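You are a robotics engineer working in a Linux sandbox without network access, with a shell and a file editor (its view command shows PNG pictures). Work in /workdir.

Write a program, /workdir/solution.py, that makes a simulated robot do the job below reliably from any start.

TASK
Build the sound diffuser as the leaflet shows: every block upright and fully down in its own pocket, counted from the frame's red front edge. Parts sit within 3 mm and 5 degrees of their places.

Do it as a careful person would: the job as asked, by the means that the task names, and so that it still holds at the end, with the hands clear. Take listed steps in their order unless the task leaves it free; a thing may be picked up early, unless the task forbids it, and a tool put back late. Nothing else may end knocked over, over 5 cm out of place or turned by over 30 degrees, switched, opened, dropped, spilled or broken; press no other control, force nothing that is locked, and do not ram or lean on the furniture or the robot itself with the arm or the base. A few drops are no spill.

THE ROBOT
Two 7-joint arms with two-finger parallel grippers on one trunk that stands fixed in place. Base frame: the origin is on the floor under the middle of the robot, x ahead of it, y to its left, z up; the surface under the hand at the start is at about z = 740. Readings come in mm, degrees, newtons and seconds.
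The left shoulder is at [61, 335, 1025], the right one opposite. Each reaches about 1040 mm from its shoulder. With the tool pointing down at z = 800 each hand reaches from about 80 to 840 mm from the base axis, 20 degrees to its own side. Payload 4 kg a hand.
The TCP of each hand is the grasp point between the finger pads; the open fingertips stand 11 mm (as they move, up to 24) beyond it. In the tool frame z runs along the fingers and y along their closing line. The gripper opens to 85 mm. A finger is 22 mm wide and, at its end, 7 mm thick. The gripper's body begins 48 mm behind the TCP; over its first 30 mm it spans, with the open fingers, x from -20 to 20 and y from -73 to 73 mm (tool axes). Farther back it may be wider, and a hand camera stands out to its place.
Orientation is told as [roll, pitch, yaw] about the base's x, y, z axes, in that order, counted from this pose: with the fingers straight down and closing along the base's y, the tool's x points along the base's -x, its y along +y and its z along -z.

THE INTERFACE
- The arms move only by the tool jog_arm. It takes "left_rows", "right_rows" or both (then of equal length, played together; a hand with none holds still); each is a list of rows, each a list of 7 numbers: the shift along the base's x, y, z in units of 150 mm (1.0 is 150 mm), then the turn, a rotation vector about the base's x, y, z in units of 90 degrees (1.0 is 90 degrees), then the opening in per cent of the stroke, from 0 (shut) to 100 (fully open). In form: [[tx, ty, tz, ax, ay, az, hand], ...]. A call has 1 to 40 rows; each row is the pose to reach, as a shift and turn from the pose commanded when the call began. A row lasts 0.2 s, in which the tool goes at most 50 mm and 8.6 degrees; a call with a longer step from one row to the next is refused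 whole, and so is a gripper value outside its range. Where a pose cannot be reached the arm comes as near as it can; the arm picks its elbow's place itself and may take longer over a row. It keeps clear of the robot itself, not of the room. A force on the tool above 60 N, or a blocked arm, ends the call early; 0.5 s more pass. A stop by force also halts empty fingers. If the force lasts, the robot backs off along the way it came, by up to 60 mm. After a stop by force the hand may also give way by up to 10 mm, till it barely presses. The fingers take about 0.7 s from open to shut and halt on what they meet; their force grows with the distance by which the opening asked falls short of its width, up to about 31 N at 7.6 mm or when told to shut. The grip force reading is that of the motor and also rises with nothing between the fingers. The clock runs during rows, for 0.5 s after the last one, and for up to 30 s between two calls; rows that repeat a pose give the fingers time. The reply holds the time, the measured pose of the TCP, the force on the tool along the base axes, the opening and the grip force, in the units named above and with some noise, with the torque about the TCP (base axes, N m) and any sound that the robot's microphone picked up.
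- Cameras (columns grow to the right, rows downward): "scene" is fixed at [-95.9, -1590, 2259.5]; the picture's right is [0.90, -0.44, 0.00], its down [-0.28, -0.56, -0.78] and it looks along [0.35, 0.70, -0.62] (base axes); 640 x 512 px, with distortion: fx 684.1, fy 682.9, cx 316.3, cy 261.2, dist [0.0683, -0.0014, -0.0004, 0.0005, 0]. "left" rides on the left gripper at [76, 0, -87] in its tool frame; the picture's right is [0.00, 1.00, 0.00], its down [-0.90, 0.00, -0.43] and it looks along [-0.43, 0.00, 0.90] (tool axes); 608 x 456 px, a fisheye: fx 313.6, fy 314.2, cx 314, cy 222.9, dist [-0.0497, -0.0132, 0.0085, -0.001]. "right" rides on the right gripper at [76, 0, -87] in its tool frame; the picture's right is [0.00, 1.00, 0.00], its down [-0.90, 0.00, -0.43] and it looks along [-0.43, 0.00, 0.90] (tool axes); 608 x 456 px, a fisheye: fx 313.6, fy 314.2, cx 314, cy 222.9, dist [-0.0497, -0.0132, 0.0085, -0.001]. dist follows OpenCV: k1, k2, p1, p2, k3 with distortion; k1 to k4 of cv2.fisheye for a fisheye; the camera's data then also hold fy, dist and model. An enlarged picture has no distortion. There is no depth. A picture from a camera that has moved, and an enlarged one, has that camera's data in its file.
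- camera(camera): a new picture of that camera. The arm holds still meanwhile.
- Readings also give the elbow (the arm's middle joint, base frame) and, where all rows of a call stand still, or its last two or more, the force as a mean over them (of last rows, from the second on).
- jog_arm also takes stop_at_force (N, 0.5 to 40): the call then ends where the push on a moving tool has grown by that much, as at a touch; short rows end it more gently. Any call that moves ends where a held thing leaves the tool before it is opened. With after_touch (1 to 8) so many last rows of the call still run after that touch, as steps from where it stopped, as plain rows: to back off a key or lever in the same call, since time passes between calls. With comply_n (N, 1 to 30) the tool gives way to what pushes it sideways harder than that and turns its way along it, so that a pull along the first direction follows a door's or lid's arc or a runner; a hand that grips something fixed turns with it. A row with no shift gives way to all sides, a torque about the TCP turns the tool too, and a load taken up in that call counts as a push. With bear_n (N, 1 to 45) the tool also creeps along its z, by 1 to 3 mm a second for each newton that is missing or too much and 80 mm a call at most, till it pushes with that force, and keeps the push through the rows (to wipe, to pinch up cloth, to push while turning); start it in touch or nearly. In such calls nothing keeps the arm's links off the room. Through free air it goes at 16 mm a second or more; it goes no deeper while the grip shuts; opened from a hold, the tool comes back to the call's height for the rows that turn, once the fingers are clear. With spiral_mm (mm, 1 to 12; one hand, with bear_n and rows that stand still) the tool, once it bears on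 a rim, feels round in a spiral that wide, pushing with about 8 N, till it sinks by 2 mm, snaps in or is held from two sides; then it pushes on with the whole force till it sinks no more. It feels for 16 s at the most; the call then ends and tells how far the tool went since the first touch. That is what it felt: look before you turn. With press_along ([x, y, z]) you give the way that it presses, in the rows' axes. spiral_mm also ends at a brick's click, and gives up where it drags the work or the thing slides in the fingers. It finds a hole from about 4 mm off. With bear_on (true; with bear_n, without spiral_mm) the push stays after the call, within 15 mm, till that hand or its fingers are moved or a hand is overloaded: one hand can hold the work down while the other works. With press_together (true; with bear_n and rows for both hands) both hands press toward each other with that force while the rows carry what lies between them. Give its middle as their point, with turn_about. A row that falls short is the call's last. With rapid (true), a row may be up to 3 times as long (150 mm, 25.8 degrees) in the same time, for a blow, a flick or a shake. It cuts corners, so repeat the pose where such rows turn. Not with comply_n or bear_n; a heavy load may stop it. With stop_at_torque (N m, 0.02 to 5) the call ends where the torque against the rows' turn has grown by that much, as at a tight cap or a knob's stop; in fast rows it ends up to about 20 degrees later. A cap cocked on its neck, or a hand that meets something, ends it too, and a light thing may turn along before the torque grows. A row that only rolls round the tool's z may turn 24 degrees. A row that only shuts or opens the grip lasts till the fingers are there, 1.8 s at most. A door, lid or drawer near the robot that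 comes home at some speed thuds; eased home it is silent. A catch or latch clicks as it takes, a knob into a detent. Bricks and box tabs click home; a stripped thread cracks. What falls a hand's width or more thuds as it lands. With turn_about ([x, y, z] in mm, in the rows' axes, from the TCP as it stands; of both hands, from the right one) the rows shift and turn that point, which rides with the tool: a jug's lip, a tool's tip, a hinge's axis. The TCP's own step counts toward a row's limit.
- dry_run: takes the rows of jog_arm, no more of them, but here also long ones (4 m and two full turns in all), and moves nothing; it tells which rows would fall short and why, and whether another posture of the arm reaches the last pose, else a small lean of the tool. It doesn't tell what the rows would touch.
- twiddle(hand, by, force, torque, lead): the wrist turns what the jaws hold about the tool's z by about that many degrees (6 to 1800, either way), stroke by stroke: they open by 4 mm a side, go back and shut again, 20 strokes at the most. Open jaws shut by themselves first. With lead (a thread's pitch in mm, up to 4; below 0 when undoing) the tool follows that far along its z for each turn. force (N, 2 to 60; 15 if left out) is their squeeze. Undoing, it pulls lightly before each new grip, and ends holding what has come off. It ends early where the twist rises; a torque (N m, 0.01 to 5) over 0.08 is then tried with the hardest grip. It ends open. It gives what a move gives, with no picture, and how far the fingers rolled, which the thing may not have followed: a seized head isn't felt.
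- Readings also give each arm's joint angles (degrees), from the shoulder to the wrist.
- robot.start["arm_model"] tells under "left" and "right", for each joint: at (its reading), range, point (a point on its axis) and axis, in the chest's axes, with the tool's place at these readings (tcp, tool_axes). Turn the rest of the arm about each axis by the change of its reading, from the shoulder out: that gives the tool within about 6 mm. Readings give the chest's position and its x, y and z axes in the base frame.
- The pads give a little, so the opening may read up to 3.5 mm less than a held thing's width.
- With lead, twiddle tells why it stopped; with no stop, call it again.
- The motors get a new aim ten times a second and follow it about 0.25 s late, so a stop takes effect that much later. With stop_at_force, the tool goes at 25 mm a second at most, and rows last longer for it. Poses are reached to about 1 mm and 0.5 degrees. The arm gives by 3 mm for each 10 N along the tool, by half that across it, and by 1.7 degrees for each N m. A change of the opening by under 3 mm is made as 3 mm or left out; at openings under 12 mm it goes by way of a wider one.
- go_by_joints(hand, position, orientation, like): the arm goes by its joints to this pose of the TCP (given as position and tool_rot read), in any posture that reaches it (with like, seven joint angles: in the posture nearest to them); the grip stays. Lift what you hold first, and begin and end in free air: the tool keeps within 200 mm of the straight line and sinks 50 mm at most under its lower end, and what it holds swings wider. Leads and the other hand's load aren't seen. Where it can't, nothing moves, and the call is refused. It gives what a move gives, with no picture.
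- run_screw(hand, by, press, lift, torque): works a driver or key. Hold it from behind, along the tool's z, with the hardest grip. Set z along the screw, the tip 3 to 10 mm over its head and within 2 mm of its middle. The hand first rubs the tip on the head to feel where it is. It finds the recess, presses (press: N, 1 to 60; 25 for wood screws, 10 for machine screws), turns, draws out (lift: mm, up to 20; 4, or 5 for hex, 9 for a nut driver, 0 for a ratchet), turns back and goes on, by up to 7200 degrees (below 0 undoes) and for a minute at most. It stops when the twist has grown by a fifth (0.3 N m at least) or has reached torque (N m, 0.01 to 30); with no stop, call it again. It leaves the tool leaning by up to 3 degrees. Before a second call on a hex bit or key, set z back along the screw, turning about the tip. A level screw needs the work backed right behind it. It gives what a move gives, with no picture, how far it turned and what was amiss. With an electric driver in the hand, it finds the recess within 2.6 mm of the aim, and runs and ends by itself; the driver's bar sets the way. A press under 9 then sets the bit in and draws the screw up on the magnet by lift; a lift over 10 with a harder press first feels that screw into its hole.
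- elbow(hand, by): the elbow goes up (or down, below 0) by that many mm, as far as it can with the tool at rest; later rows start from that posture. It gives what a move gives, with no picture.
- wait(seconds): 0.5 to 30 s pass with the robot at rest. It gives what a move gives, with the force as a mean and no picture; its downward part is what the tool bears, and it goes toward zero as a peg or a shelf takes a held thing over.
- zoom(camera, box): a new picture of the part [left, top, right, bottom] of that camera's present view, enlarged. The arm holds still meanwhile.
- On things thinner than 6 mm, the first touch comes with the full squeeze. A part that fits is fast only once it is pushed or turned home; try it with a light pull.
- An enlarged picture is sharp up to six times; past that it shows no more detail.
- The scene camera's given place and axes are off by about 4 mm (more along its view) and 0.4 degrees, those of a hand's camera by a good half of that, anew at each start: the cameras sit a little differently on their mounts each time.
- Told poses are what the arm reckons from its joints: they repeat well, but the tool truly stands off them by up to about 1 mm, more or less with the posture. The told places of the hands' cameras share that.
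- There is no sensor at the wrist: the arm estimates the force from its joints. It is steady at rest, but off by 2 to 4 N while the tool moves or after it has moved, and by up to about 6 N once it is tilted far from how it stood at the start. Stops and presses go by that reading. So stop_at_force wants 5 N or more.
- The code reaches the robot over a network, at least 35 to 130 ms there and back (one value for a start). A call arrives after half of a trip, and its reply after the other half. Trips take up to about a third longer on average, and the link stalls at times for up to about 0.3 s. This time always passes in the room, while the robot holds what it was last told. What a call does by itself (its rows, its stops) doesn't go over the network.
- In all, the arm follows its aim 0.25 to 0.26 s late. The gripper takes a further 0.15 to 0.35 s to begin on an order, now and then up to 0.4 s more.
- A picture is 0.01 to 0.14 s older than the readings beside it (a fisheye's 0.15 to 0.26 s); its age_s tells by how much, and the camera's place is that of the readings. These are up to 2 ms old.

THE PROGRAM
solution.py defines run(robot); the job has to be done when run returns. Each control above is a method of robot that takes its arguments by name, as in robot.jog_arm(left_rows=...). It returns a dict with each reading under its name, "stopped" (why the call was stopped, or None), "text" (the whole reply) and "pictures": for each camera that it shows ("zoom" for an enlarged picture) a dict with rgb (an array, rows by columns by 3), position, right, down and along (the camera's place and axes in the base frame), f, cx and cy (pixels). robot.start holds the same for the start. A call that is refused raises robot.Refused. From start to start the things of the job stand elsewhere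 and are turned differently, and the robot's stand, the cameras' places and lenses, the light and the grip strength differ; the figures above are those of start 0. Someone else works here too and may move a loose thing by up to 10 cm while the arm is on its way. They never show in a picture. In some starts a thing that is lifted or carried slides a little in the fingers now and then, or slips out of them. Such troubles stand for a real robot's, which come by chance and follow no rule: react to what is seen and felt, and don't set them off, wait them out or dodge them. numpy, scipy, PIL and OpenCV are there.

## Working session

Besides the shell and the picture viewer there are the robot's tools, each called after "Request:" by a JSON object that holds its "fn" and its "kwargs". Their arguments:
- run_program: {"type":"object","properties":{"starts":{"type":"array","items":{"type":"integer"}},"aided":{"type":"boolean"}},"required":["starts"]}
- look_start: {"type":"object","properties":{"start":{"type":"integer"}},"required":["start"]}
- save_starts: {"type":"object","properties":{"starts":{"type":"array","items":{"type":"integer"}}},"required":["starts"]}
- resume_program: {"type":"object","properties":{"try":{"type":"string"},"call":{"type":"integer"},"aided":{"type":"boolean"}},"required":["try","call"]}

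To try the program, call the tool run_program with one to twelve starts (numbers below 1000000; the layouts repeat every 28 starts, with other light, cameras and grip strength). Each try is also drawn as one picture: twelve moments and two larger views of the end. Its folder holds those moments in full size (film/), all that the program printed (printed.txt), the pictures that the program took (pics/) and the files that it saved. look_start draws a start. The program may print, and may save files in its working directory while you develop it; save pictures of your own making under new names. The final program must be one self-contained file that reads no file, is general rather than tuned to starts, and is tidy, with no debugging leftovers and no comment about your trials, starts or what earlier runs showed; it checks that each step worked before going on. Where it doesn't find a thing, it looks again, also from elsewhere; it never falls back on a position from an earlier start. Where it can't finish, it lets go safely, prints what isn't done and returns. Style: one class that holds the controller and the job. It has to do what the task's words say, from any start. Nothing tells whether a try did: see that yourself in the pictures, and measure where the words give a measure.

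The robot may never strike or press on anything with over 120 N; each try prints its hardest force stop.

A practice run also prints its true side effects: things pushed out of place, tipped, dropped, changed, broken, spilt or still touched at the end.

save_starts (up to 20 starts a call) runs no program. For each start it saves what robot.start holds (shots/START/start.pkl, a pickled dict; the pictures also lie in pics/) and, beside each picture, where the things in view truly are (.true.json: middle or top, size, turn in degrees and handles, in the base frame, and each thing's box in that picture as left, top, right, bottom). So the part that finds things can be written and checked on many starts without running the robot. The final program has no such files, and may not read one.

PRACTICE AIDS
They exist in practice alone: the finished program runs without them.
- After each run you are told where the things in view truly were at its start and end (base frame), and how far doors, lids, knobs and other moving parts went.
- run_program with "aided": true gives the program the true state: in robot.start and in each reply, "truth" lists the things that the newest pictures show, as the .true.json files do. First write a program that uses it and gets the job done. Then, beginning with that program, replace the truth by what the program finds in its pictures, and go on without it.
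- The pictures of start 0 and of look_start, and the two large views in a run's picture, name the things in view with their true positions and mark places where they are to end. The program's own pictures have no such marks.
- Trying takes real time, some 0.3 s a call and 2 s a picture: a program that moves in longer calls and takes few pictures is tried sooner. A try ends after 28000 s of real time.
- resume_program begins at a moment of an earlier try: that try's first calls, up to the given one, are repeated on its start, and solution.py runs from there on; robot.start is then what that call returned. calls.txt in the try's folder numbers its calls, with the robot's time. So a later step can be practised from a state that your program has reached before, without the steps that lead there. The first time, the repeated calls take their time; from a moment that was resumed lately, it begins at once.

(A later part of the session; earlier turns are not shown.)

View /workdir/tmp/a.png

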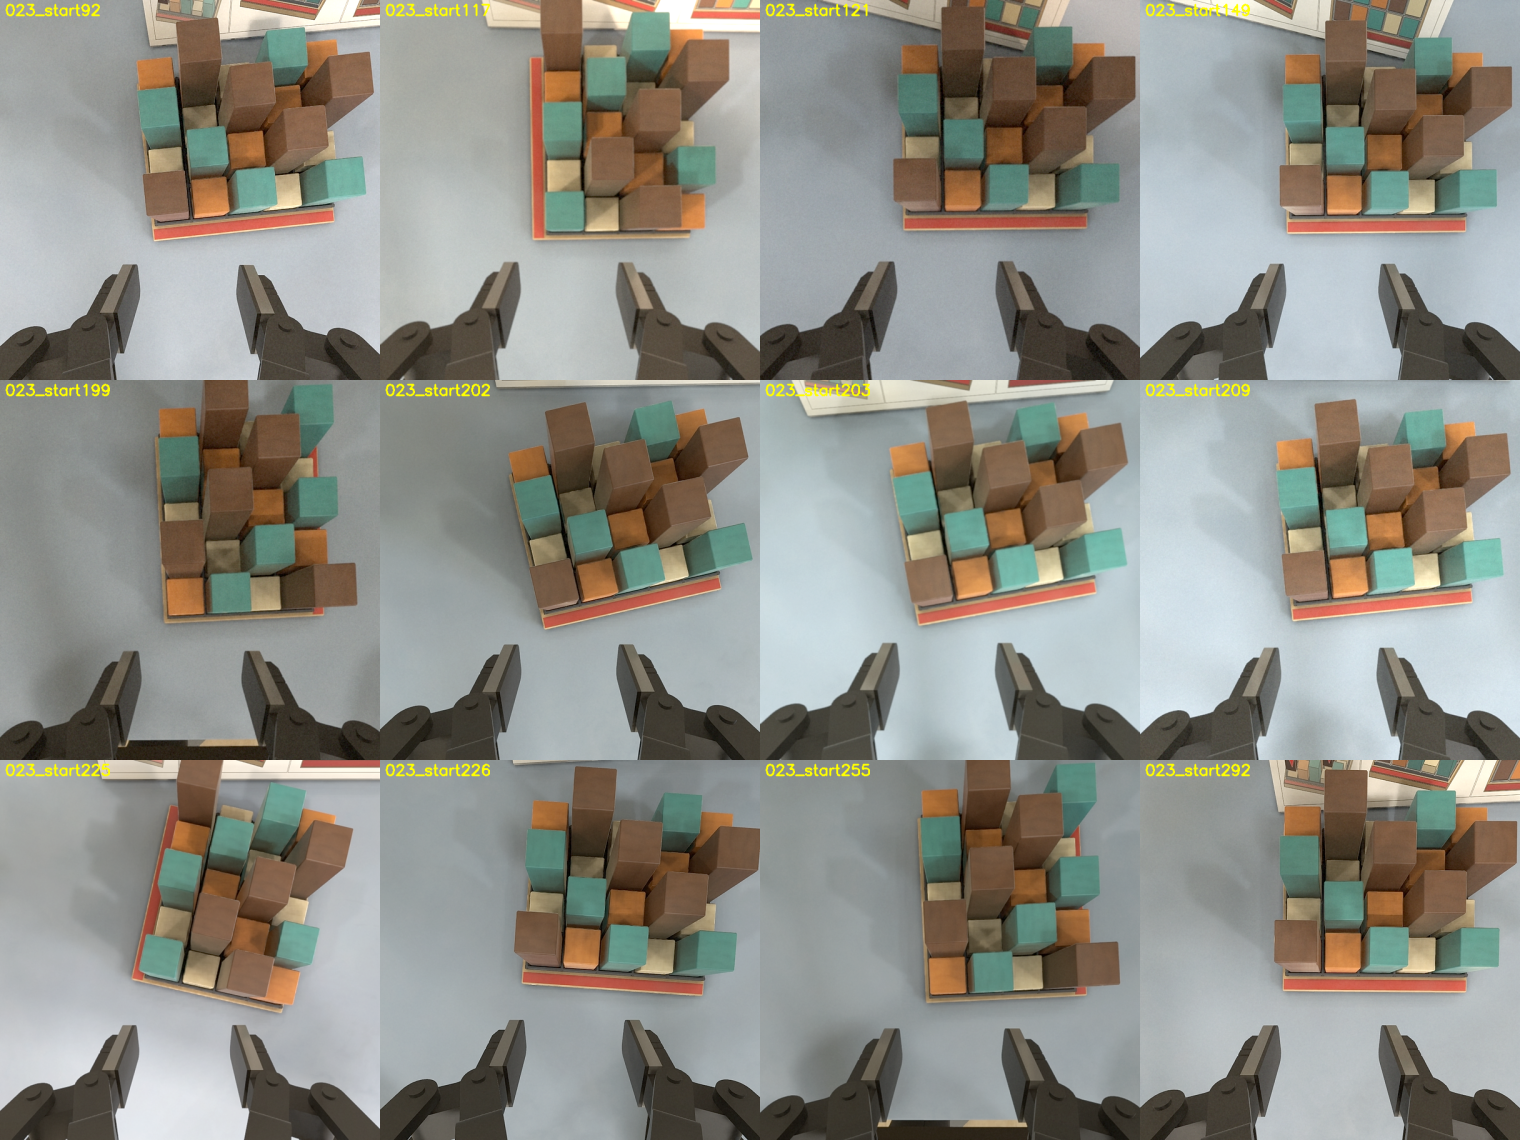

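```bash
cd /workdir && wc -l src/*.py && cat build.py && cat src/a_geometry.py
```

```text
  237 src/a_geometry.py
  583 src/b_vision.py
  100 src/c_planning.py
  731 src/d_controller.py
   37 src/z_dev.py
 1688 total
import sys,re
parts=['a_geometry','b_vision','c_planning','d_controller']
def source(dev):
    s=''.join(open(f'/workdir/src/{p}.py').read() for p in parts)
    if not dev: s=''.join(l for l in s.splitlines(True) if not l.rstrip().endswith('# DBG'))
    return s
if __name__=='__main__':
    dev=len(sys.argv)>1
    s=source(dev)
    if dev:
        s+=open('/workdir/src/z_dev.py').read()
        for f in sys.argv[2:]: s+='\n'+open(f).read()
    open('/workdir/solution.py','w').write(s); compile(s,'solution.py','exec'); print(len(s.splitlines()),'lines')
"""Builds the sound diffuser that the leaflet shows.

Lengths are in mm and angles in degrees, in the robot's base frame unless a name says otherwise.
"""
import functools
import itertools
from collections import Counter
from contextlib import suppress
from types import SimpleNamespace

import cv2
import numpy as np
from scipy.ndimage import gaussian_filter1d, maximum_filter
from scipy.optimize import linear_sum_assignment
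from scipy.spatial import ConvexHull
from scipy.spatial.transform import Rotation

TABLE = 740.0
UP = np.array([0.0, 0.0, 1.0])

# The kit. The kinds are listed in the order of the leaflet's steps.
HEIGHTS = {"cream": 34.0, "orange": 56.0, "teal": 78.0, "brown": 100.0}
SIDE = 40.0
ROUNDING = 0.9
GLARE = 0.27  # a face seen under a smaller cosine mirrors the room and loses its colour
COLUMNS, ROWS = 5, 4
CELLS = list(itertools.product(range(COLUMNS), range(ROWS)))
PITCH = 46.0
POCKET = 41.2
FLOOR, SHOULDER, RIM = 18.0, 28.0, 30.0  # of a pocket, above the table
BOARD = (-123.0, 123.0, -114.0, 100.0)  # left, right, front, back, from the middle of the grid
RED_EDGE = (-121.5, 121.5, -112.5, -97.5)
LEAFLET = ((-345, 95), (-95, 245), (-170, 8))  # with its stand: right, up and out from the middle of its plan

# The robot.
HANDS = {"left": 1, "right": -1}
TOOL_AT_ZERO = np.diag([-1.0, 1.0, -1.0])
STROKE = 85.0
UPPER_ARM, FOREARM, WRIST = 421.0, 314.0, 309.5  # the last is counted to the TCP
POSTURE = (-10.0, 15.0, 0.0, 100.0, 0.0, 40.0, 0.0)  # joint angles with the elbow up and the camera ahead
LEEWAY = (120.0, 75.0, 80.0, 180.0, 90.0, 60.0, 135.0)  # beyond which an arm counts as wound up
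READY, PARKING = np.array([500.0, 420.0, 1040.0]), np.array([430.0, 600.0, 1020.0])  # of the left hand
FRAME_ZOOM, LEAFLET_ZOOM = [144, 20, 484, 360], [154, 0, 474, 240]
GRIP_ZOOM, POCKET_ZOOM = [184, 120, 444, 380], [164, 70, 464, 370]
LEAFLET_VIEWS = ((30, -150, 35), (30, -40, 35), (0, -240, 35), (0, 60, 35), (-40, -100, 45), (-110, -200, 50),
                 (-110, -10, 50), (-60, 160, 45))  # ahead and left of the frame, and the lean

# The work. Areas are given as least and greatest x, then y.
TABLE_AREA, FRAME_AREA, SPARE_AREA = (250, 1000, -780, 780), (280, 950, -450, 450), (380, 760, -400, 401)
HANDY = np.array([520.0, 0.0, TABLE])  # where both hands work with ease
LEANS = (18, 25, 33, 40, 46, 52, 8, -10)  # of the fingers, from the block's axis
PICK_OPENINGS, ROUGH_OPENINGS, RELEASE = (62.0, 54.0, 48.0), (72.0, 62.0, 54.0, 48.0, STROKE), 52.0
HEADROOM = 18.0
OVER_RIM = RIM - FLOOR + 5  # how far above its seat a block is lined up
TOUCH = 9.0  # newtons
NUDGES = ((0, 0), (0, 0), (1.3, 0), (-1.3, 0), (0, 1.3), (0, -1.3))  # aims tried at a pocket, ahead and to the left
MOVES = 140  # at the most, for the whole job


# ---------------------------------------------------------------- geometry

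def turned(vector):
    return Rotation.from_rotvec(vector, degrees=True).as_matrix()


def turn_between(start, end):
    return Rotation.from_matrix(end @ start.T).as_rotvec(degrees=True)


def unit(vectors):
    return vectors / np.maximum(np.linalg.norm(vectors, axis=-1, keepdims=True), 1e-9)


def wrapped(angle):
    return (angle + 180.0) % 360.0 - 180.0


def bearing(vector):
    return np.degrees(np.arctan2(vector[1], vector[0]))


def level(heading):
    return np.array([np.cos(np.radians(heading)), np.sin(np.radians(heading)), 0.0])


def attitude(heading, lean):
    """Tool axes with the fingers leaning towards the heading and the camera on that side."""
    return turned(UP * heading) @ turned([0.0, -lean, 0.0]) @ np.diag([1.0, -1.0, -1.0])


def pose(centre, axes, **more):
    return SimpleNamespace(centre=np.array(centre, float), axes=np.array(axes, float), **more)


ORIGIN = pose(np.zeros(3), np.eye(3))


def changed(thing, **changes):
    return SimpleNamespace(**{**vars(thing), **changes})


def shifted(thing, by):
    return changed(thing, centre=thing.centre + by)


def apart(one, other):
    """The distance and the angle between two poses."""
    return np.linalg.norm(one.centre - other.centre), np.linalg.norm(turn_between(one.axes, other.axes))


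def carried(thing, by):
    """A thing given in the coordinates of a pose, in the coordinates which that pose is given in."""
    return changed(thing, centre=by.centre + by.axes @ thing.centre, axes=by.axes @ thing.axes)


def relative(thing, to):
    return changed(thing, centre=(thing.centre - to.centre) @ to.axes, axes=to.axes.T @ thing.axes)


def slab(*spans, kind="any"):
    """A box along its owner's axes, from three (low, high) pairs."""
    spans = np.array(spans, float)
    return pose(spans.mean(1), np.eye(3), half=np.abs(spans[:, 1] - spans[:, 0]) / 2, kind=kind)


def grown(box, by):
    return changed(box, half=box.half + by)


def block_at(kind, centre, axes):
    return pose(centre, axes, half=np.array([SIDE, SIDE, HEIGHTS[kind]]) / 2, kind=kind)


def corners(box):
    return box.centre + (np.array(list(itertools.product((-1, 1), repeat=3))) * box.half) @ box.axes.T


def top_of(box):
    return corners(box)[:, 2].max()


def bottom_of(box):
    return corners(box)[:, 2].min()


def tilt_of(block):
    return np.degrees(np.arccos(min(1.0, abs(block.axes[2, 2]))))


def on_table(block):
    """Whether a block rests on the table with one of its faces."""
    return np.abs(block.axes[2]).max() > 0.99999 and abs(bottom_of(block) - TABLE) < 0.1


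def skin(box, spacing):
    """Points all over the faces of a box."""
    steps = [np.linspace(-1, 1, int(np.ceil(2 * half / spacing)) + 1) for half in box.half]
    grid = np.stack(np.meshgrid(*steps), -1).reshape(-1, 3)
    return box.centre + (grid[np.abs(grid).max(1) == 1] * box.half) @ box.axes.T


def clearance(points, boxes):
    """The least distance of the points from the boxes, below zero where one lies inside."""
    least = 1000.0
    for box in boxes:
        out = np.abs((points - box.centre) @ box.axes) - box.half
        least = min(least, (np.linalg.norm(np.maximum(out, 0), axis=1) + np.minimum(out.max(1), 0)).min())
    return least


def entries(eye, rays, box):
    """After how many of their lengths rays from the eye enter a box; infinite for those that miss it."""
    origin, steps = (eye - box.centre) @ box.axes, rays @ box.axes
    steps = np.where(np.abs(steps) < 1e-9, 1e-9, steps)
    low, high = (-box.half - origin) / steps, (box.half - origin) / steps
    enter, leave = np.minimum(low, high).max(1), np.maximum(low, high).min(1)
    return np.where((enter < leave) & (leave > 0), enter, np.inf)


def hidden(points, eye, boxes):
    """Which of the points a box hides from the eye."""
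    result = np.zeros(len(points), bool)
    for box in boxes:
        result |= entries(eye, points - eye, box) < 0.995
    return result


def pocket_middle(cell):
    """The middle of a pocket's floor in the frame's coordinates; row 0 lies at the red edge."""
    return np.array([(cell[0] - (COLUMNS - 1) / 2) * PITCH, (cell[1] - (ROWS - 1) / 2) * PITCH, FLOOR])


def seated(kind, cell, frame):
    return carried(block_at(kind, pocket_middle(cell) + UP * HEIGHTS[kind] / 2, np.eye(3)), frame)


def wedged(place):
    """The poses in which a seated block stays when it has been knocked over against a wall of its pocket."""
    poses = []
    for heading, tilt in itertools.product((0, 90, 180, 270), (14, 24, 35, 45)):
        axes = place.axes @ turned(UP * heading)
        wall = POCKET / 2 - (SHOULDER - FLOOR) * np.tan(np.radians(tilt))
        edge = pose(place.centre + axes @ [wall, 0, -place.half[2]], axes @ turned([0, tilt, 0]))
        poses.append(carried(block_at(place.kind, place.half * [-1, 0, 1], np.eye(3)), edge))
    return poses


def frame_boxes(frame):
    """The board and the grid of walls."""
    wide, deep = COLUMNS * PITCH - POCKET / 2 - PITCH * 2, ROWS * PITCH - POCKET / 2 - PITCH * 1.5
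    return [carried(slab(BOARD[:2], BOARD[2:], (0, FLOOR), kind="wood"), frame),
            carried(slab((-wide, wide), (-deep, deep), (0, RIM), kind="wood"), frame)]


def fingertip(opening):
    """How far the fingertips stand beyond the TCP; the fingers swing on links."""
    return np.sqrt(57.15 ** 2 - (opening / 2 - 4.9) ** 2) - 32.7


def finger_boxes(opening):
    tip, inner = fingertip(opening), opening / 2
    boxes = [slab((-20, 20), (-46, 46), (-100, -58))]
    for side in (-1, 1):
        boxes += [slab((-11, 11), (side * inner, side * (inner + 9)), (tip - 37, tip)),
                  slab((-14, 14), (side * (inner + 1), side * (inner + 17)), (tip - 46, tip - 33)),
                  slab((-14, 14), (side * inner, side * (inner + 32)), (tip - 58, tip - 43)),
                  slab((-20, 20), (side * min(inner, 14), side * (59 + inner / 3)), (-95, tip - 54))]
    return boxes


def hand_boxes(opening):
    """The fingers, the wrist, the box at its back and the two camera housings, in tool coordinates."""
    return finger_boxes(opening) + [
        slab((-39, 39), (-39, 39), (-220, -82)), slab((-57, -30), (-14, 14), (-120, -79)),
        slab((35, 100), (-14, 14), (-125, -82)), slab((35, 78), (-46, 46), (-180, -122))]
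```

```bash
cd /workdir && cat src/b_vision.py
```

```text
# ---------------------------------------------------------------- pictures

def ramp(values, start, end):
    return np.clip((values - start) / (end - start), 0.0, 1.0)


def balanced(raw, gains):
    """The colours without the camera's cast; red and green that bright light has cut off are restored from blue."""
    red, green, blue = np.moveaxis(raw * gains, -1, 0)
    red_cut, green_cut = np.moveaxis(ramp(raw[..., :2].astype(float), 244, 252), -1, 0)
    green = np.maximum(green, 1.33 * blue * red_cut * green_cut)
    red = np.maximum(red, green * (1.1 + 0.55 * ramp(green / (blue + 1), 1.45, 1.65)) * red_cut)
    return np.stack([red, green, blue], -1).astype(np.float32)


def colour_classes(rgb):
    """How much each pixel looks like each material, from 0 to 1, by its chromaticity and brightness."""
    logs = np.log(rgb + 4.0)
    redness, yellowness = logs[..., 0] - logs[..., 1], logs[..., 1] - logs[..., 2]
    value = rgb.max(-1)
    hue, strength = np.degrees(np.arctan2(yellowness, redness)), np.hypot(redness, yellowness)
    woody = ramp(hue, 46, 53) * ramp(hue, 92, 82) * ramp(redness, 0.44, 0.36) * ramp(yellowness, 0.85, 0.7)
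    glow = yellowness + 0.16 * np.log((value + 4.0) / 100.0)  # orange and brown overlap where the light leaves it open
    teal = ramp(-redness, 0.17, 0.27) * ramp(yellowness + 0.6 * redness, 0.16, 0.06) * ramp(value, 12, 20)
    return {
        "cream": woody * ramp(strength, 0.13, 0.2) * ramp(strength, 0.62, 0.46) * ramp(value, 55, 80),
        "orange": ramp(hue, 22, 30) * ramp(hue, 72, 66) * ramp(redness, 0.3, 0.4) * ramp(glow, 0.36, 0.46),
        "teal": teal,
        "brown": (ramp(hue, 15, 25) * ramp(hue, 56, 50) * ramp(redness, 0.12, 0.2) * ramp(glow, 0.58, 0.48)
                  * ramp(value, 12, 20)),
        "wood": woody * ramp(strength, 0.2, 0.32) * ramp(value, 30, 50),
        "red": ramp(hue, 28, 21) * ramp(hue, -15, -5) * ramp(redness, 0.4, 0.55) * ramp(value, 45, 65),
        "table": ramp(yellowness, 0.14, 0.08) * ramp(redness, 0.11, 0.05) * (1 - teal) * ramp(value, 35, 55),
        "any": np.ones_like(value),
        "hue": hue,
        "strength": strength,
    }


def white_balance(picture):
    """Gains that take a camera's colour cast out, judged by the blue-grey table."""
    rgb = cv2.blur(picture["rgb"].astype(np.float32), (5, 5)).reshape(-1, 3)
    logs = np.log(rgb + 4.0)
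    table = (rgb.min(1) > 50) & (logs[:, 0] - logs[:, 2] < 0.15) & (np.abs(logs[:, 0] - logs[:, 1]) < 0.2)
    if table.mean() < 0.05:
        return np.ones(3)
    return np.exp(np.array([-0.07, 0.0, 0.025]) - np.median(logs[table] - logs[table, 1:2], 0))


def make_view(picture, gains, cover):
    """A picture ready for measuring; cover holds the boxes of the hand that are in its way."""
    rgb = cv2.GaussianBlur(balanced(picture["rgb"], gains), (0, 0), 0.7)
    told = pose(picture["position"], np.column_stack([picture[key] for key in ("right", "down", "along")]))
    told.axes = Rotation.from_matrix(told.axes).as_matrix()
    return SimpleNamespace(
        rgb=rgb, colours=colour_classes(cv2.GaussianBlur(rgb, (0, 0), 0.7)), told=told, camera=told,
        focal=np.array([picture["f"], picture.get("fy", picture["f"])]),
        middle=np.array([picture["cx"], picture["cy"]]) - 0.5,
        fisheye=picture["dist"] if picture.get("model") == "fisheye" else None, cover=cover)


def project(view, points):
    local = (points - view.camera.centre) @ view.camera.axes
    flat, depth = local[..., :2], local[..., 2:]
    if view.fisheye is None:
        return view.middle + view.focal * flat / np.maximum(depth, 1e-3)
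    radius = np.maximum(np.linalg.norm(flat, axis=-1, keepdims=True), 1e-6)
    angle = np.arctan2(radius, depth)
    bent = angle * np.polyval([*view.fisheye[::-1], 1.0], np.minimum(angle, 1.3) ** 2)
    return view.middle + view.focal * flat * bent / radius


def pixel_rays(view):
    """The direction in which each pixel of a fisheye view looks, row by row."""
    rows, columns = view.rgb.shape[:2]
    flat = (np.dstack(np.meshgrid(np.arange(columns), np.arange(rows))).reshape(-1, 2) - view.middle) / view.focal
    angles = np.linspace(0, 1.3, 60)
    angle = np.interp(np.linalg.norm(flat, axis=1), angles * np.polyval([*view.fisheye[::-1], 1.0], angles ** 2), angles)
    return np.column_stack([unit(flat) * np.sin(angle)[:, None], np.cos(angle)]) @ view.camera.axes.T


def in_picture(view, points, margin=3):
    pixels = project(view, points)
    inside = ((pixels > margin) & (pixels < np.array(view.rgb.shape[1::-1]) - 1 - margin)).all(-1)
    return inside & (unit(points - view.camera.centre) @ view.camera.axes[:, 2] > 0.6)


def sample(image, pixels):
    """The image's values at an array of pixel positions with two leading axes."""
    return cv2.remap(image, pixels.astype(np.float32), None, cv2.INTER_LINEAR, borderValue=0)


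# ---------------------------------------------------------------- fitting outlines

def edges_of(points, along, outward, colour, faint=False, play=0.0):
    """Edge points that have the colour on their inner side and may be off by the play.

    A faint edge may have the colour on its outer side too.
    """
    return SimpleNamespace(points=points, along=np.broadcast_to(along, points.shape),
                           outward=np.broadcast_to(outward, points.shape), colour=colour, faint=faint, play=play)


def facing(box, eye, axis, side):
    """The cosine of the angle under which the eye sees a face of the box."""
    normal = side * box.axes[:, axis]
    return unit(eye - box.centre - normal * box.half[axis]) @ normal


def box_outline(box, eye, spacing=4.0, play=0.0, silhouette=False):
    """The outline of the faces of a box that show their colour to the eye, or else its silhouette."""
    core = box.half - ROUNDING
    cosines = {(axis, side): facing(box, eye, axis, side) for axis in range(3) for side in (-1, 1)}
    parts = []
    for (front, front_side), (back, back_side) in itertools.permutations(cosines, 2):
        better, worse = cosines[front, front_side], cosines[back, back_side]
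        if front == back or not worse < (0.01 if silhouette else GLARE) <= better:
            continue
        if 0.6 < worse * 2 * box.half[front] < 2.5 and not silhouette:
            continue  # the silhouette runs too close beside this edge to be told from it
        axis, up, out = 3 - front - back, front_side * box.axes[:, front], back_side * box.axes[:, back]
        middle = box.centre + up * core[front] + out * core[back]
        normal = np.cross(box.axes[:, axis], unit(middle - eye))
        count = max(3, int(2 * core[axis] * np.linalg.norm(normal) / spacing))
        normal = unit(normal) * np.sign(normal @ out)
        middle = middle + ROUNDING * (unit(up + out) if worse > 0.02 else normal)
        points = middle + np.linspace(-1, 1, count)[:, None] * (core[axis] - 3) * box.axes[:, axis]
        colour = "any" if silhouette and better < GLARE + 0.15 else box.kind
        parts.append(edges_of(points, box.axes[:, axis], normal, colour, silhouette or worse > 0.02, play))
    return parts


def frame_outline(frame, eye, filled):
    """The edges of the board, of the empty pockets' floors and of the seated blocks."""
    local = (eye - frame.centre) @ frame.axes
    board, grid = frame_boxes(frame)
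    parts = [only(part, ~hidden(part.points, eye, [grown(grid, 2)])) for part in box_outline(board, eye, spacing=8.0)]
    steps = np.linspace(-14, 14, 6)[:, None]
    for cell in CELLS:
        if cell in filled:
            parts += box_outline(seated(filled[cell], cell, frame), eye, spacing=6.0, play=0.45)
            continue
        middle = pocket_middle(cell)
        for side in np.array([[1.0, 0, 0], [0, 1, 0], [-1, 0, 0], [0, -1, 0]]):
            slope = ((local - middle) @ side - POCKET / 2) / (local[2] - SHOULDER)
            if slope < 0.5:
                point = middle + side * POCKET / 2 + UP * (SHOULDER - FLOOR) * (slope > 0)
                along = np.cross(UP, side)
                points = frame.centre + (point + steps * along) @ frame.axes.T
                parts.append(edges_of(points, frame.axes @ along, frame.axes @ side, "wood"))
    return parts


def only(edges, keep):
    return changed(edges, points=edges.points[keep], along=edges.along[keep], outward=edges.outward[keep])


def trace(view, parts, reach, blockers):
    """Seeks the picture's edges across the expected ones.

    Each row of the result is a visible point with the plane through the eye in which its edge was found.
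    """
    eye = view.camera.centre
    points, along, outward = (np.concatenate([getattr(part, key) for part in parts])
                              for key in ("points", "along", "outward"))
    counts = [len(part.points) for part in parts]
    colours, faint, play = (np.repeat([getattr(part, key) for part in parts], counts)
                            for key in ("colour", "faint", "play"))
    across = unit(np.cross(along, points - eye))
    across *= np.sign((across * outward).sum(1))[:, None]
    pixel = 1 / np.maximum(np.linalg.norm(project(view, points + across) - project(view, points), axis=1), 1e-3)
    seen = in_picture(view, points, 5) & ~hidden(points - across * 1.5 * pixel[:, None], eye, blockers)
    seen &= ~hidden(points, eye, [grown(box, 1.5) for box in view.cover])
    seen &= ~faint | (reach <= 2)
    points, along, across, pixel, colours, faint, play = (
        part[seen] for part in (points, along, across, pixel, colours, faint, play))
    if not len(points):
        return np.zeros((0, 9))

    step = np.maximum(0.6 * pixel, reach / 12)
    offsets = step[:, None] * np.arange(-18, 19)
    profile, own = 0.0, np.zeros(offsets.shape)
    for shift in (-1.3, 0.0, 1.3):
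        pixels = project(view, (points + shift * along)[:, None] + offsets[..., None] * across[:, None])
        profile = profile + sample(view.rgb, pixels) / 3
        for colour in set(colours):
            rows = colours == colour
            own[rows] += sample(view.colours[colour], pixels[rows]) / 3
    slope = np.linalg.norm(gaussian_filter1d(profile, 1.0, axis=1, order=1), axis=2)
    contrast = 4 * slope / (gaussian_filter1d(profile.max(2), 3.0, axis=1) + 25)
    inner = (np.roll(own, 3, axis=1) + np.roll(own, 5, axis=1)) / 2
    outer = (np.roll(own, -3, axis=1) + np.roll(own, -5, axis=1)) / 2
    limit = np.maximum(reach, 1.8 * pixel)[:, None]
    peak = (slope >= np.roll(slope, 1, axis=1)) & (slope > np.roll(slope, -1, axis=1)) & (np.abs(offsets) <= limit)
    border = np.maximum(inner - np.where(faint, 0.3, 0.85)[:, None] * outer, 0)
    score = peak * np.sqrt(contrast) * border * (1 - 0.4 * (offsets / limit) ** 2)
    rows, best = np.arange(len(points)), np.clip(score.argmax(1), 1, 35)
    before, at, after = slope[rows, best - 1], slope[rows, best], slope[rows, best + 1]
    found = offsets[rows, best] + step * np.clip((before - after) / (2 * (before - 2 * at + after) - 1e-6), -1, 1)
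    normals = unit(np.cross(along, points + found[:, None] * across - eye))
    misses = (normals * (eye - points)).sum(1)
    noise = np.hypot(np.maximum(0.3, 0.6 * pixel), play)
    return np.column_stack([points, normals, misses, noise, ramp(score[rows, best], 0.08, 0.25)])


def twist_rows(traced, about):
    """How each traced point moves across its edge with a shift and a turn about a point."""
    return np.column_stack([traced[:, 3:6], np.radians(np.cross(traced[:, :3] - about, traced[:, 3:6]))])


def twisted(thing, twist):
    return changed(thing, centre=thing.centre + twist[:3], axes=turned(twist[3:]) @ thing.axes)


def robust_step(rows, traced, reach, offset, spread):
    """Least squares that ignores stray edges, with a prior that draws the offset back to zero.

    Returns the step and the standard errors. Neighbouring points err alike, so each counts for a quarter.
    """
    misses, noise, trust = traced[:, 6:].T
    step = np.zeros(rows.shape[1])
    for scale in (reach / 2, reach / 3, reach / 5, reach / 8):
        width = np.maximum(scale, noise)
        weights = 0.25 * trust / noise ** 2 / (1 + ((misses - rows @ step) / width) ** 2) ** 2
        normal = rows.T @ (rows * weights[:, None]) + np.diag(spread ** -2.0)
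        step = np.linalg.solve(normal, rows.T @ (weights * misses) - offset / spread ** 2)
    return step, np.sqrt(np.diag(np.linalg.inv(normal)))


def fit(thing, outline, views, blockers, spread, reaches=(6, 3, 1.5), basis=np.eye(3)):
    """Moves a thing till its outline lies on the pictures' edges.

    spread tells how far it may shift along and turn about the axes of basis. The result also holds the
    number of visible points, the share of them that found their edge, and the standard errors.
    """
    spread, offset = np.maximum(np.array(spread, float), 1e-3), np.zeros(6)
    to_base = np.kron(np.eye(2), basis)
    for reach in reaches:
        traced = np.concatenate([trace(view, outline(thing, view.camera.centre), reach, blockers(thing))
                                 for view in views])
        rows = twist_rows(traced, thing.centre) @ to_base
        step, errors = robust_step(rows, traced, reach, offset, spread)
        thing, offset = twisted(thing, to_base @ step), offset + step
    hits = traced[:, 8] * (np.abs(traced[:, 6] - rows @ step) < 2 * traced[:, 7])
    return changed(thing, visible=len(hits), support=hits.sum() / max(len(hits), 1), errors=errors)


def fit_block(block, views, others, spread=(20, 20, 0, 0, 0, 20), **options):
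    return fit(block, box_outline, views, lambda _: others, spread, **options)


def fit_frame(frame, filled, views, others, spread=(20, 20, 0, 0, 0, 10), **options):
    def blockers(moved):
        return others + [seated(kind, cell, moved) for cell, kind in filled.items()]
    return fit(frame, lambda moved, eye: frame_outline(moved, eye, filled), views, blockers, spread, **options)


def stances(block):
    """The block, and where it is nearly a cube, the blocks on other faces that it may be mistaken for."""
    if np.ptp(block.half) > 5:
        return [block]
    others = [changed(block, axes=block.axes @ turned(turn)) for turn in ([90, 0, 0], [0, 90, 0])]
    return [block] + [shifted(other, UP * (bottom_of(block) - bottom_of(other))) for other in others]


def refit_block(block, views, others):
    """Fits a block near where it was: along the table if it rests on it, else in all directions."""
    return fit_block(block, views, others, (10, 10, 0, 0, 0, 10) if on_table(block) else (3, 3, 2, 3, 3, 3))


def fit_held(block, view, others, spread):
    """Fits a held block, which is sought along the axis with the widest spread and taken to keep its attitude."""
    outline = functools.partial(box_outline, spacing=2.5, play=0.35, silhouette=True)
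    fits = [fit(shifted(block, by * block.axes[:, np.argmax(spread)]), outline, [view], lambda _: others,
                (*spread, 0, 0, 0), (2, 1.5), block.axes) for by in range(-15, 10, 3)]
    return max(fits, key=lambda fitted: fitted.support - 0.025 * apart(fitted, block)[0])
< truncated lines 277-325 >
....array([2.5] * 3 + [0.3] * 3 + [20, 20, 0.5, 0.03, 0.03, 10])
    for reach in (8, 5, 3, 1.5, 1.5):
        rows, traces = [], []
        for view in views:
            view.camera = carried(mount, view.told)
            traced = trace(view, frame_outline(frame, view.camera.centre, {}), reach, [])
            traced[:, 8] *= min(1.0, 40 / max(traced[:, 8].sum(), 1))
            rows.append(np.column_stack([-twist_rows(traced, view.camera.centre) @ np.kron(np.eye(2), view.told.axes),
                                         twist_rows(traced, frame.centre)]))
            traces.append(traced)
        step, _ = robust_step(np.concatenate(rows), np.concatenate(traces), max(reach, 5), offset, spread)
        mount, frame, offset = twisted(mount, step[:6]), twisted(frame, step[6:]), offset + step
    return mount


# ---------------------------------------------------------------- searching the table

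def area_round(point, reach):
    return point[0] - reach, point[0] + reach, point[1] - reach, point[1] + reach


def table_grid(area, spacing):
    xs, ys = np.arange(area[0], area[1], spacing), np.arange(area[2], area[3], spacing)
    return np.stack(np.meshgrid(xs, ys, [TABLE], indexing="ij"), -1)[:, :, 0]


def mapped(views, grid, heights, images):
    """The sum of what all views show at the grid's points, lifted to each of the heights."""
    total = 0.0
    for view, height in itertools.product(views, heights):
        points = grid + UP * height
        steep = ramp(-unit(points - view.camera.centre)[..., 2], 0.45, 0.8)
        total = total + sample(np.dstack(images(view.colours)), project(view, points)) * steep[..., None]
    return (total / len(heights)).astype(np.float32)


def stencil(rectangle, heading, spacing):
    """A filter kernel that averages over a turned rectangle (left, right, front, back)."""
    size = int(np.hypot(np.abs(rectangle[:2]).max(), np.abs(rectangle[2:]).max()) / spacing) + 1
    steps = np.arange(-size, size + 1) * spacing
    local = np.stack(np.meshgrid(steps, steps, indexing="ij"), -1) @ turned(UP * heading)[:2, :2]
    inside = np.minimum(local - rectangle[::2], rectangle[1::2] - local).min(-1)
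    kernel = ramp(inside, -spacing / 2, spacing / 2).astype(np.float32)
    return kernel / kernel.sum()


def averaged(image, rectangle, heading, spacing):
    return cv2.filter2D(image, -1, stencil(np.array(rectangle), heading, spacing), borderType=cv2.BORDER_CONSTANT)


def peaks(scores, headings, grid, least, apart):
    """Places and headings of the score's peaks, the best first."""
    scores = np.array(scores)
    best = scores.max(0)
    spots = np.argwhere((best == maximum_filter(best, apart)) & (best > least))
    return [(grid[i, j], headings[scores[:, i, j].argmax()]) for i, j in sorted(spots, key=lambda s: -best[tuple(s)])]


def table_borders(views):
    """The sides of the table's top as far as it was seen, each as an outward normal and an offset."""
    grid, votes = table_grid(TABLE_AREA, 10), 0.0
    for view in views:
        clear = ~hidden(grid.reshape(-1, 3), view.camera.centre, [grown(box, 3) for box in view.cover])
        bare, seen = np.moveaxis(mapped([view], grid, [0], lambda c: [c["table"], c["any"]]), -1, 0)
        votes = votes + (bare - 0.4 * seen) * clear.reshape(bare.shape)
    count, parts = cv2.connectedComponents(cv2.morphologyEx(np.uint8(votes > 0.02), cv2.MORPH_OPEN, np.ones((3, 3))))
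    return ConvexHull(grid[parts == max(range(1, count), key=lambda part: (parts == part).sum())][:, :2]).equations


def find_frame(views, area, filled, others=()):
    """The frame, known by its red edge beside a board that hides the table; None if it isn't seen."""
    spacing, headings = 4.0, np.arange(0, 360, 3.0)
    grid = table_grid(area, spacing)
    red, bare, wood = np.moveaxis(mapped(views, grid, [FLOOR], lambda c: [c["red"], c["table"], c["wood"]]), -1, 0)
    total = red + bare + wood + 0.3
    scores = [averaged(red / total, RED_EDGE, heading, spacing)
              + averaged((0.5 * wood - bare) / total, BOARD, heading, spacing) for heading in headings]
    fits = [fit_frame(pose(centre, turned(UP * heading)), filled, views, list(others), reaches=(12, 8, 4, 3))
            for centre, heading in peaks(scores, headings, grid, 0.15, 15)[:3]]
    fits = [frame for frame in fits if frame.visible > 100 and frame.support > 0.3]
    return max(fits, key=lambda frame: frame.support, default=None)


def standing_guesses(views, kind):
    """Places on the table where the views' colours suit a standing block."""
    spacing, height = 3.0, HEIGHTS[kind]
    grid = table_grid(TABLE_AREA, spacing)
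    own, bare = np.moveaxis(mapped(views, grid, [height, height, height / 2, 2],
                                   lambda c: [c[kind], c["table"]]), -1, 0)
    share = own / (own + bare + 0.25)
    square, headings = np.array([-SIDE, SIDE] * 2) / 2, np.arange(0, 90, 9.0)
    scores = [1.6 * averaged(share, square, heading, spacing)
              - 0.9 * averaged(share, square * 1.4, heading, spacing) for heading in headings]
    return [block_at(kind, centre + UP * height / 2, turned(UP * heading))
            for centre, heading in peaks(scores, headings, grid, 0.5, 9)[:20]]


def overlapping(block, boxes):
    return clearance(skin(grown(block, -4), 10), boxes) < 0


def find_standing(views, known):
    """The blocks that stand on the table, besides the known boxes."""
    guesses = [guess for kind in HEIGHTS for guess in standing_guesses(views, kind) if not overlapping(guess, known)]
    found = []
    for least in (0.7, 0.55, 0.45):
        guesses = [fit_block(guess, views, known + found) for guess in guesses if not overlapping(guess, found)]
        for guess in sorted(guesses, key=lambda block: -block.support):
            if guess.support > least and guess.visible > 25 and not overlapping(guess, known + found):
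                found.append(guess)
    return found


# ---------------------------------------------------------------- finding a block that has fallen

def with_evidence(view, kind, known, borders):
    """Adds to a view how far each pixel sees, and how much it speaks for or against a block that isn't known yet."""
    eye, rays, shape = view.camera.centre, pixel_rays(view), view.rgb.shape[:2]
    depth = (eye[2] - TABLE) / np.maximum(-rays[:, 2], 0.05)
    beyond = ((eye + depth[:, None] * rays)[:, :2] @ borders[:, :2].T + borders[:, 2]).max(1) > -15
    behind = np.where(beyond, "any", "table").astype(object)
    for box in known + view.cover:
        box, way = grown(box, 2 if box.kind in (kind, "any") else 0), box.centre - eye
        aimed = np.flatnonzero((rays @ way) ** 2 > way @ way - box.half @ box.half)
        distance = entries(eye, rays[aimed], box)
        nearer = distance < depth[aimed]
        depth[aimed[nearer]], behind[aimed[nearer]] = distance[nearer], box.kind
    own, hue, behind = view.colours[kind], view.colours["hue"], behind.reshape(shape)
    if kind == "cream":
        wood = (behind == "wood") & (view.colours["wood"] > 0.5)
        if wood.sum() > 1000:
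            own = np.where(behind == "wood", own * ramp(hue - np.median(hue[wood]), 1.5, 5), own)
    explained = np.isin(behind, (kind, "any")) + sum(view.colours[other] * (behind == other) for other in HEIGHTS)
    evidence = own * np.maximum(1 - explained, 0) - 0.7 * (1 - own)
    return changed(view, colours={**view.colours, kind: own.astype(np.float32)},
                   depth=depth.reshape(shape).astype(np.float32),
                   evidence=cv2.GaussianBlur(evidence.astype(np.float32), (0, 0), 1.2))


def evidence_at(view, points):
    pixels = project(view, points)
    unhidden = np.linalg.norm(points - view.camera.centre, axis=-1) < sample(view.depth, pixels) + 2
    return sample(view.evidence, pixels) * unhidden * in_picture(view, points)


def pose_scores(views, half, centres, axes):
    """For many poses of a block, the area of evidence that its silhouette covers, as a mean over the views."""
    spots = np.array(list(itertools.product(np.linspace(-0.82, 0.82, 5), repeat=2)))
    scores = 0.0
    for view, axis in itertools.product(views, range(3)):
        cosines = (unit(view.camera.centre - centres) * axes[:, :, axis]).sum(1)
        face = np.insert(spots, axis, 0, axis=1) + np.sign(cosines)[:, None, None] * np.eye(3)[axis]
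        evidence = evidence_at(view, centres[:, None] + (face * half) @ axes.transpose(0, 2, 1))
        evidence = np.maximum(evidence, -ramp(np.abs(cosines), GLARE - 0.1, GLARE + 0.1)[:, None])
        scores = scores + evidence.mean(1) * np.abs(cosines) * 4 * half.prod() / half[axis]
    sunk = np.maximum(TABLE - centres[:, 2] + np.abs(axes[:, 2]) @ half, 0)
    return scores / len(views) - 30 * sunk


def likely_poses(views, kind, near):
    """The poses round a point that suit the evidence best, found by a random search that narrows down."""
    random, half = np.random.default_rng(0), block_at(kind, near, np.eye(3)).half
    centres = near + random.normal(size=(2000, 3)) * [8, 8, 14]
    axes = Rotation.from_quat(random.normal(size=(2000, 4))).as_matrix()
    best = np.argsort(-pose_scores(views, half, centres, axes))[:30]
    for step in np.geomspace(5, 0.7, 16):
        jolts = random.normal(size=(30, 20, 6)) * step * (np.arange(20) > 0)[:, None]
        centres = (centres[best, None] + jolts[..., :3]).reshape(-1, 3)
        axes = turned(2 * jolts[..., 3:].reshape(-1, 3)) @ np.repeat(axes[best], 20, axis=0)
        scores = pose_scores(views, half, centres, axes)
        best = 20 * np.arange(30) + scores.reshape(30, 20).argmax(1)
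    return [block_at(kind, centres[index], axes[index]) for index in best[np.argsort(-scores[best])[:8]]]


def laid_flat(block):
    """The block resting on the table, on the face that is nearest to it."""
    axis = np.abs(block.axes[2]).argmax()
    normal = block.axes[:, axis] * np.sign(block.axes[2, axis])
    return changed(block, centre=np.array([*block.centre[:2], TABLE + block.half[axis]]),
                   axes=Rotation.align_vectors([UP], [normal])[0].as_matrix() @ block.axes)


def fit_fallen(views, kind, near, known):
    """The block in any pose round a point, with the area of the evidence for it."""
    fits = []
    for guess in likely_poses(views, kind, near):
        fits.append(fit_block(guess, views, known, (3, 3, 3, 6, 6, 6), reaches=(4, 3, 2, 1.5)))
        if np.less(apart(fits[-1], laid_flat(fits[-1])), (10, 20)).all():
            fits += [refit_block(stance, views, known) for stance in stances(laid_flat(fits[-1]))]
    areas = pose_scores(views, fits[0].half, *(np.array([getattr(block, key) for block in fits])
                                               for key in ("centre", "axes")))
    return max((changed(block, area=area) for block, area in zip(fits, areas)),
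               key=lambda block: block.area / SIDE ** 2 + block.support + 0.2 * on_table(block) - overlapping(block, known))


def find_fallen(views, area, kind, known, borders):
    """A block of the kind that isn't among the known boxes, in any pose, on the table or on other things; or None."""
    views = [with_evidence(view, kind, known, borders) for view in views]
    grid, heights = table_grid(area, 6), np.arange(20, 150, 12)
    votes = [cv2.blur(sum(evidence_at(view, grid + UP * height) for view in views), (5, 5)) for height in heights]
    found = []
    for spot, height in peaks(votes, heights, grid, 0.4, 11)[:4]:
        patch = skin(pose(spot + UP * height, np.eye(3), half=np.full(3, 10.0)), 5)[None]
        witnesses = sorted(views, key=lambda view: -np.abs(evidence_at(view, patch)).sum() / apart(view.camera, pose(spot, np.eye(3)))[0])
        block = fit_fallen(witnesses[:5], kind, spot + UP * height, known)
        dbg("  fallen", kind, spot + UP * height, block.centre, tilt_of(block), block.area, block.support, block.visible, on_table(block))  # DBG
        if block.area > 350 and block.support > 0.4:
            found.append(block)
    return max(found, key=lambda block: block.area * block.support, default=None)


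# ---------------------------------------------------------------- the leaflet

def quadrilaterals(view):
    """The four-cornered drawings in a picture without distortion, told from the paper by darkness or by colour."""
    grey = view.rgb[..., 2]
    paper = cv2.blur(cv2.dilate(cv2.medianBlur(grey, 5), np.ones((61, 61), np.uint8)), (61, 61))
    inks = [grey < share * paper for share in (0.8, 0.7, 0.6)]
    inks += [cv2.morphologyEx(np.uint8(view.colours["strength"] > least), cv2.MORPH_CLOSE, np.ones((5, 5)))
             for least in (0.18, 0.24, 0.3)]
    for ink, thin in itertools.product(inks, (7, 13)):
        ink = cv2.morphologyEx(np.uint8(ink), cv2.MORPH_OPEN, np.ones((thin, thin)))
        ink = cv2.morphologyEx(ink, cv2.MORPH_CLOSE, np.ones((3, 3)))
        for contour in cv2.findContours(ink, cv2.RETR_LIST, cv2.CHAIN_APPROX_NONE)[0]:
            hull = cv2.convexHull(contour)
            quad = cv2.approxPolyDP(hull, 0.03 * cv2.arcLength(hull, True), True)
            if len(quad) == 4 and cv2.contourArea(quad) > max(3000, 0.9 * cv2.contourArea(hull)):
                yield quad[:, 0].astype(np.float32)


def read_plan(view):
    """The leaflet's view from above: which kind goes in which pocket, and the drawing's corner rays."""
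    left, right, front, back = BOARD
    board = np.float32([[left, front], [left, back], [right, back], [right, front]])
    patch = np.stack(np.meshgrid(*[np.linspace(-12, 12, 5)] * 2), -1).reshape(-1, 2)
    spots = np.array([pocket_middle(cell)[:2] + patch for cell in CELLS])
    edge = np.column_stack([np.linspace(-110, 110, 25), np.full(25, np.mean(RED_EDGE[2:]))])[None]
    kinds, best = list(HEIGHTS), None
    for quad, quarter in itertools.product(quadrilaterals(view), range(4)):
        quad = np.roll(quad, quarter, axis=0)
        mapping = cv2.getPerspectiveTransform(board, quad)
        red = sample(view.colours["red"], cv2.perspectiveTransform(edge, mapping)).mean()
        pixels = cv2.perspectiveTransform(spots, mapping)
        votes = np.array([sample(view.colours[kind], pixels).mean(1) for kind in kinds])
        ranked = np.sort(votes, axis=0)
        sureness = min(red, (ranked[-1] - ranked[-2]).min())
        if sureness > (best.sureness if best else 0.25) and len(set(votes.argmax(0))) == len(kinds):
            rays = unit(np.column_stack([(quad - view.middle) / view.focal, np.ones(4)]) @ view.camera.axes.T)
            best = SimpleNamespace(plan={cell: kinds[index] for cell, index in zip(CELLS, votes.argmax(0))},
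                                   sureness=sureness, eye=view.camera.centre, rays=rays)
    return best


def nearest_point(eyes, rays):
    """The point that lies nearest to all the lines."""
    across = [np.eye(3) - np.outer(ray, ray) for ray in rays]
    return np.linalg.solve(sum(across) + 1e-9 * np.eye(3), sum(part @ eye for part, eye in zip(across, eyes)))
```

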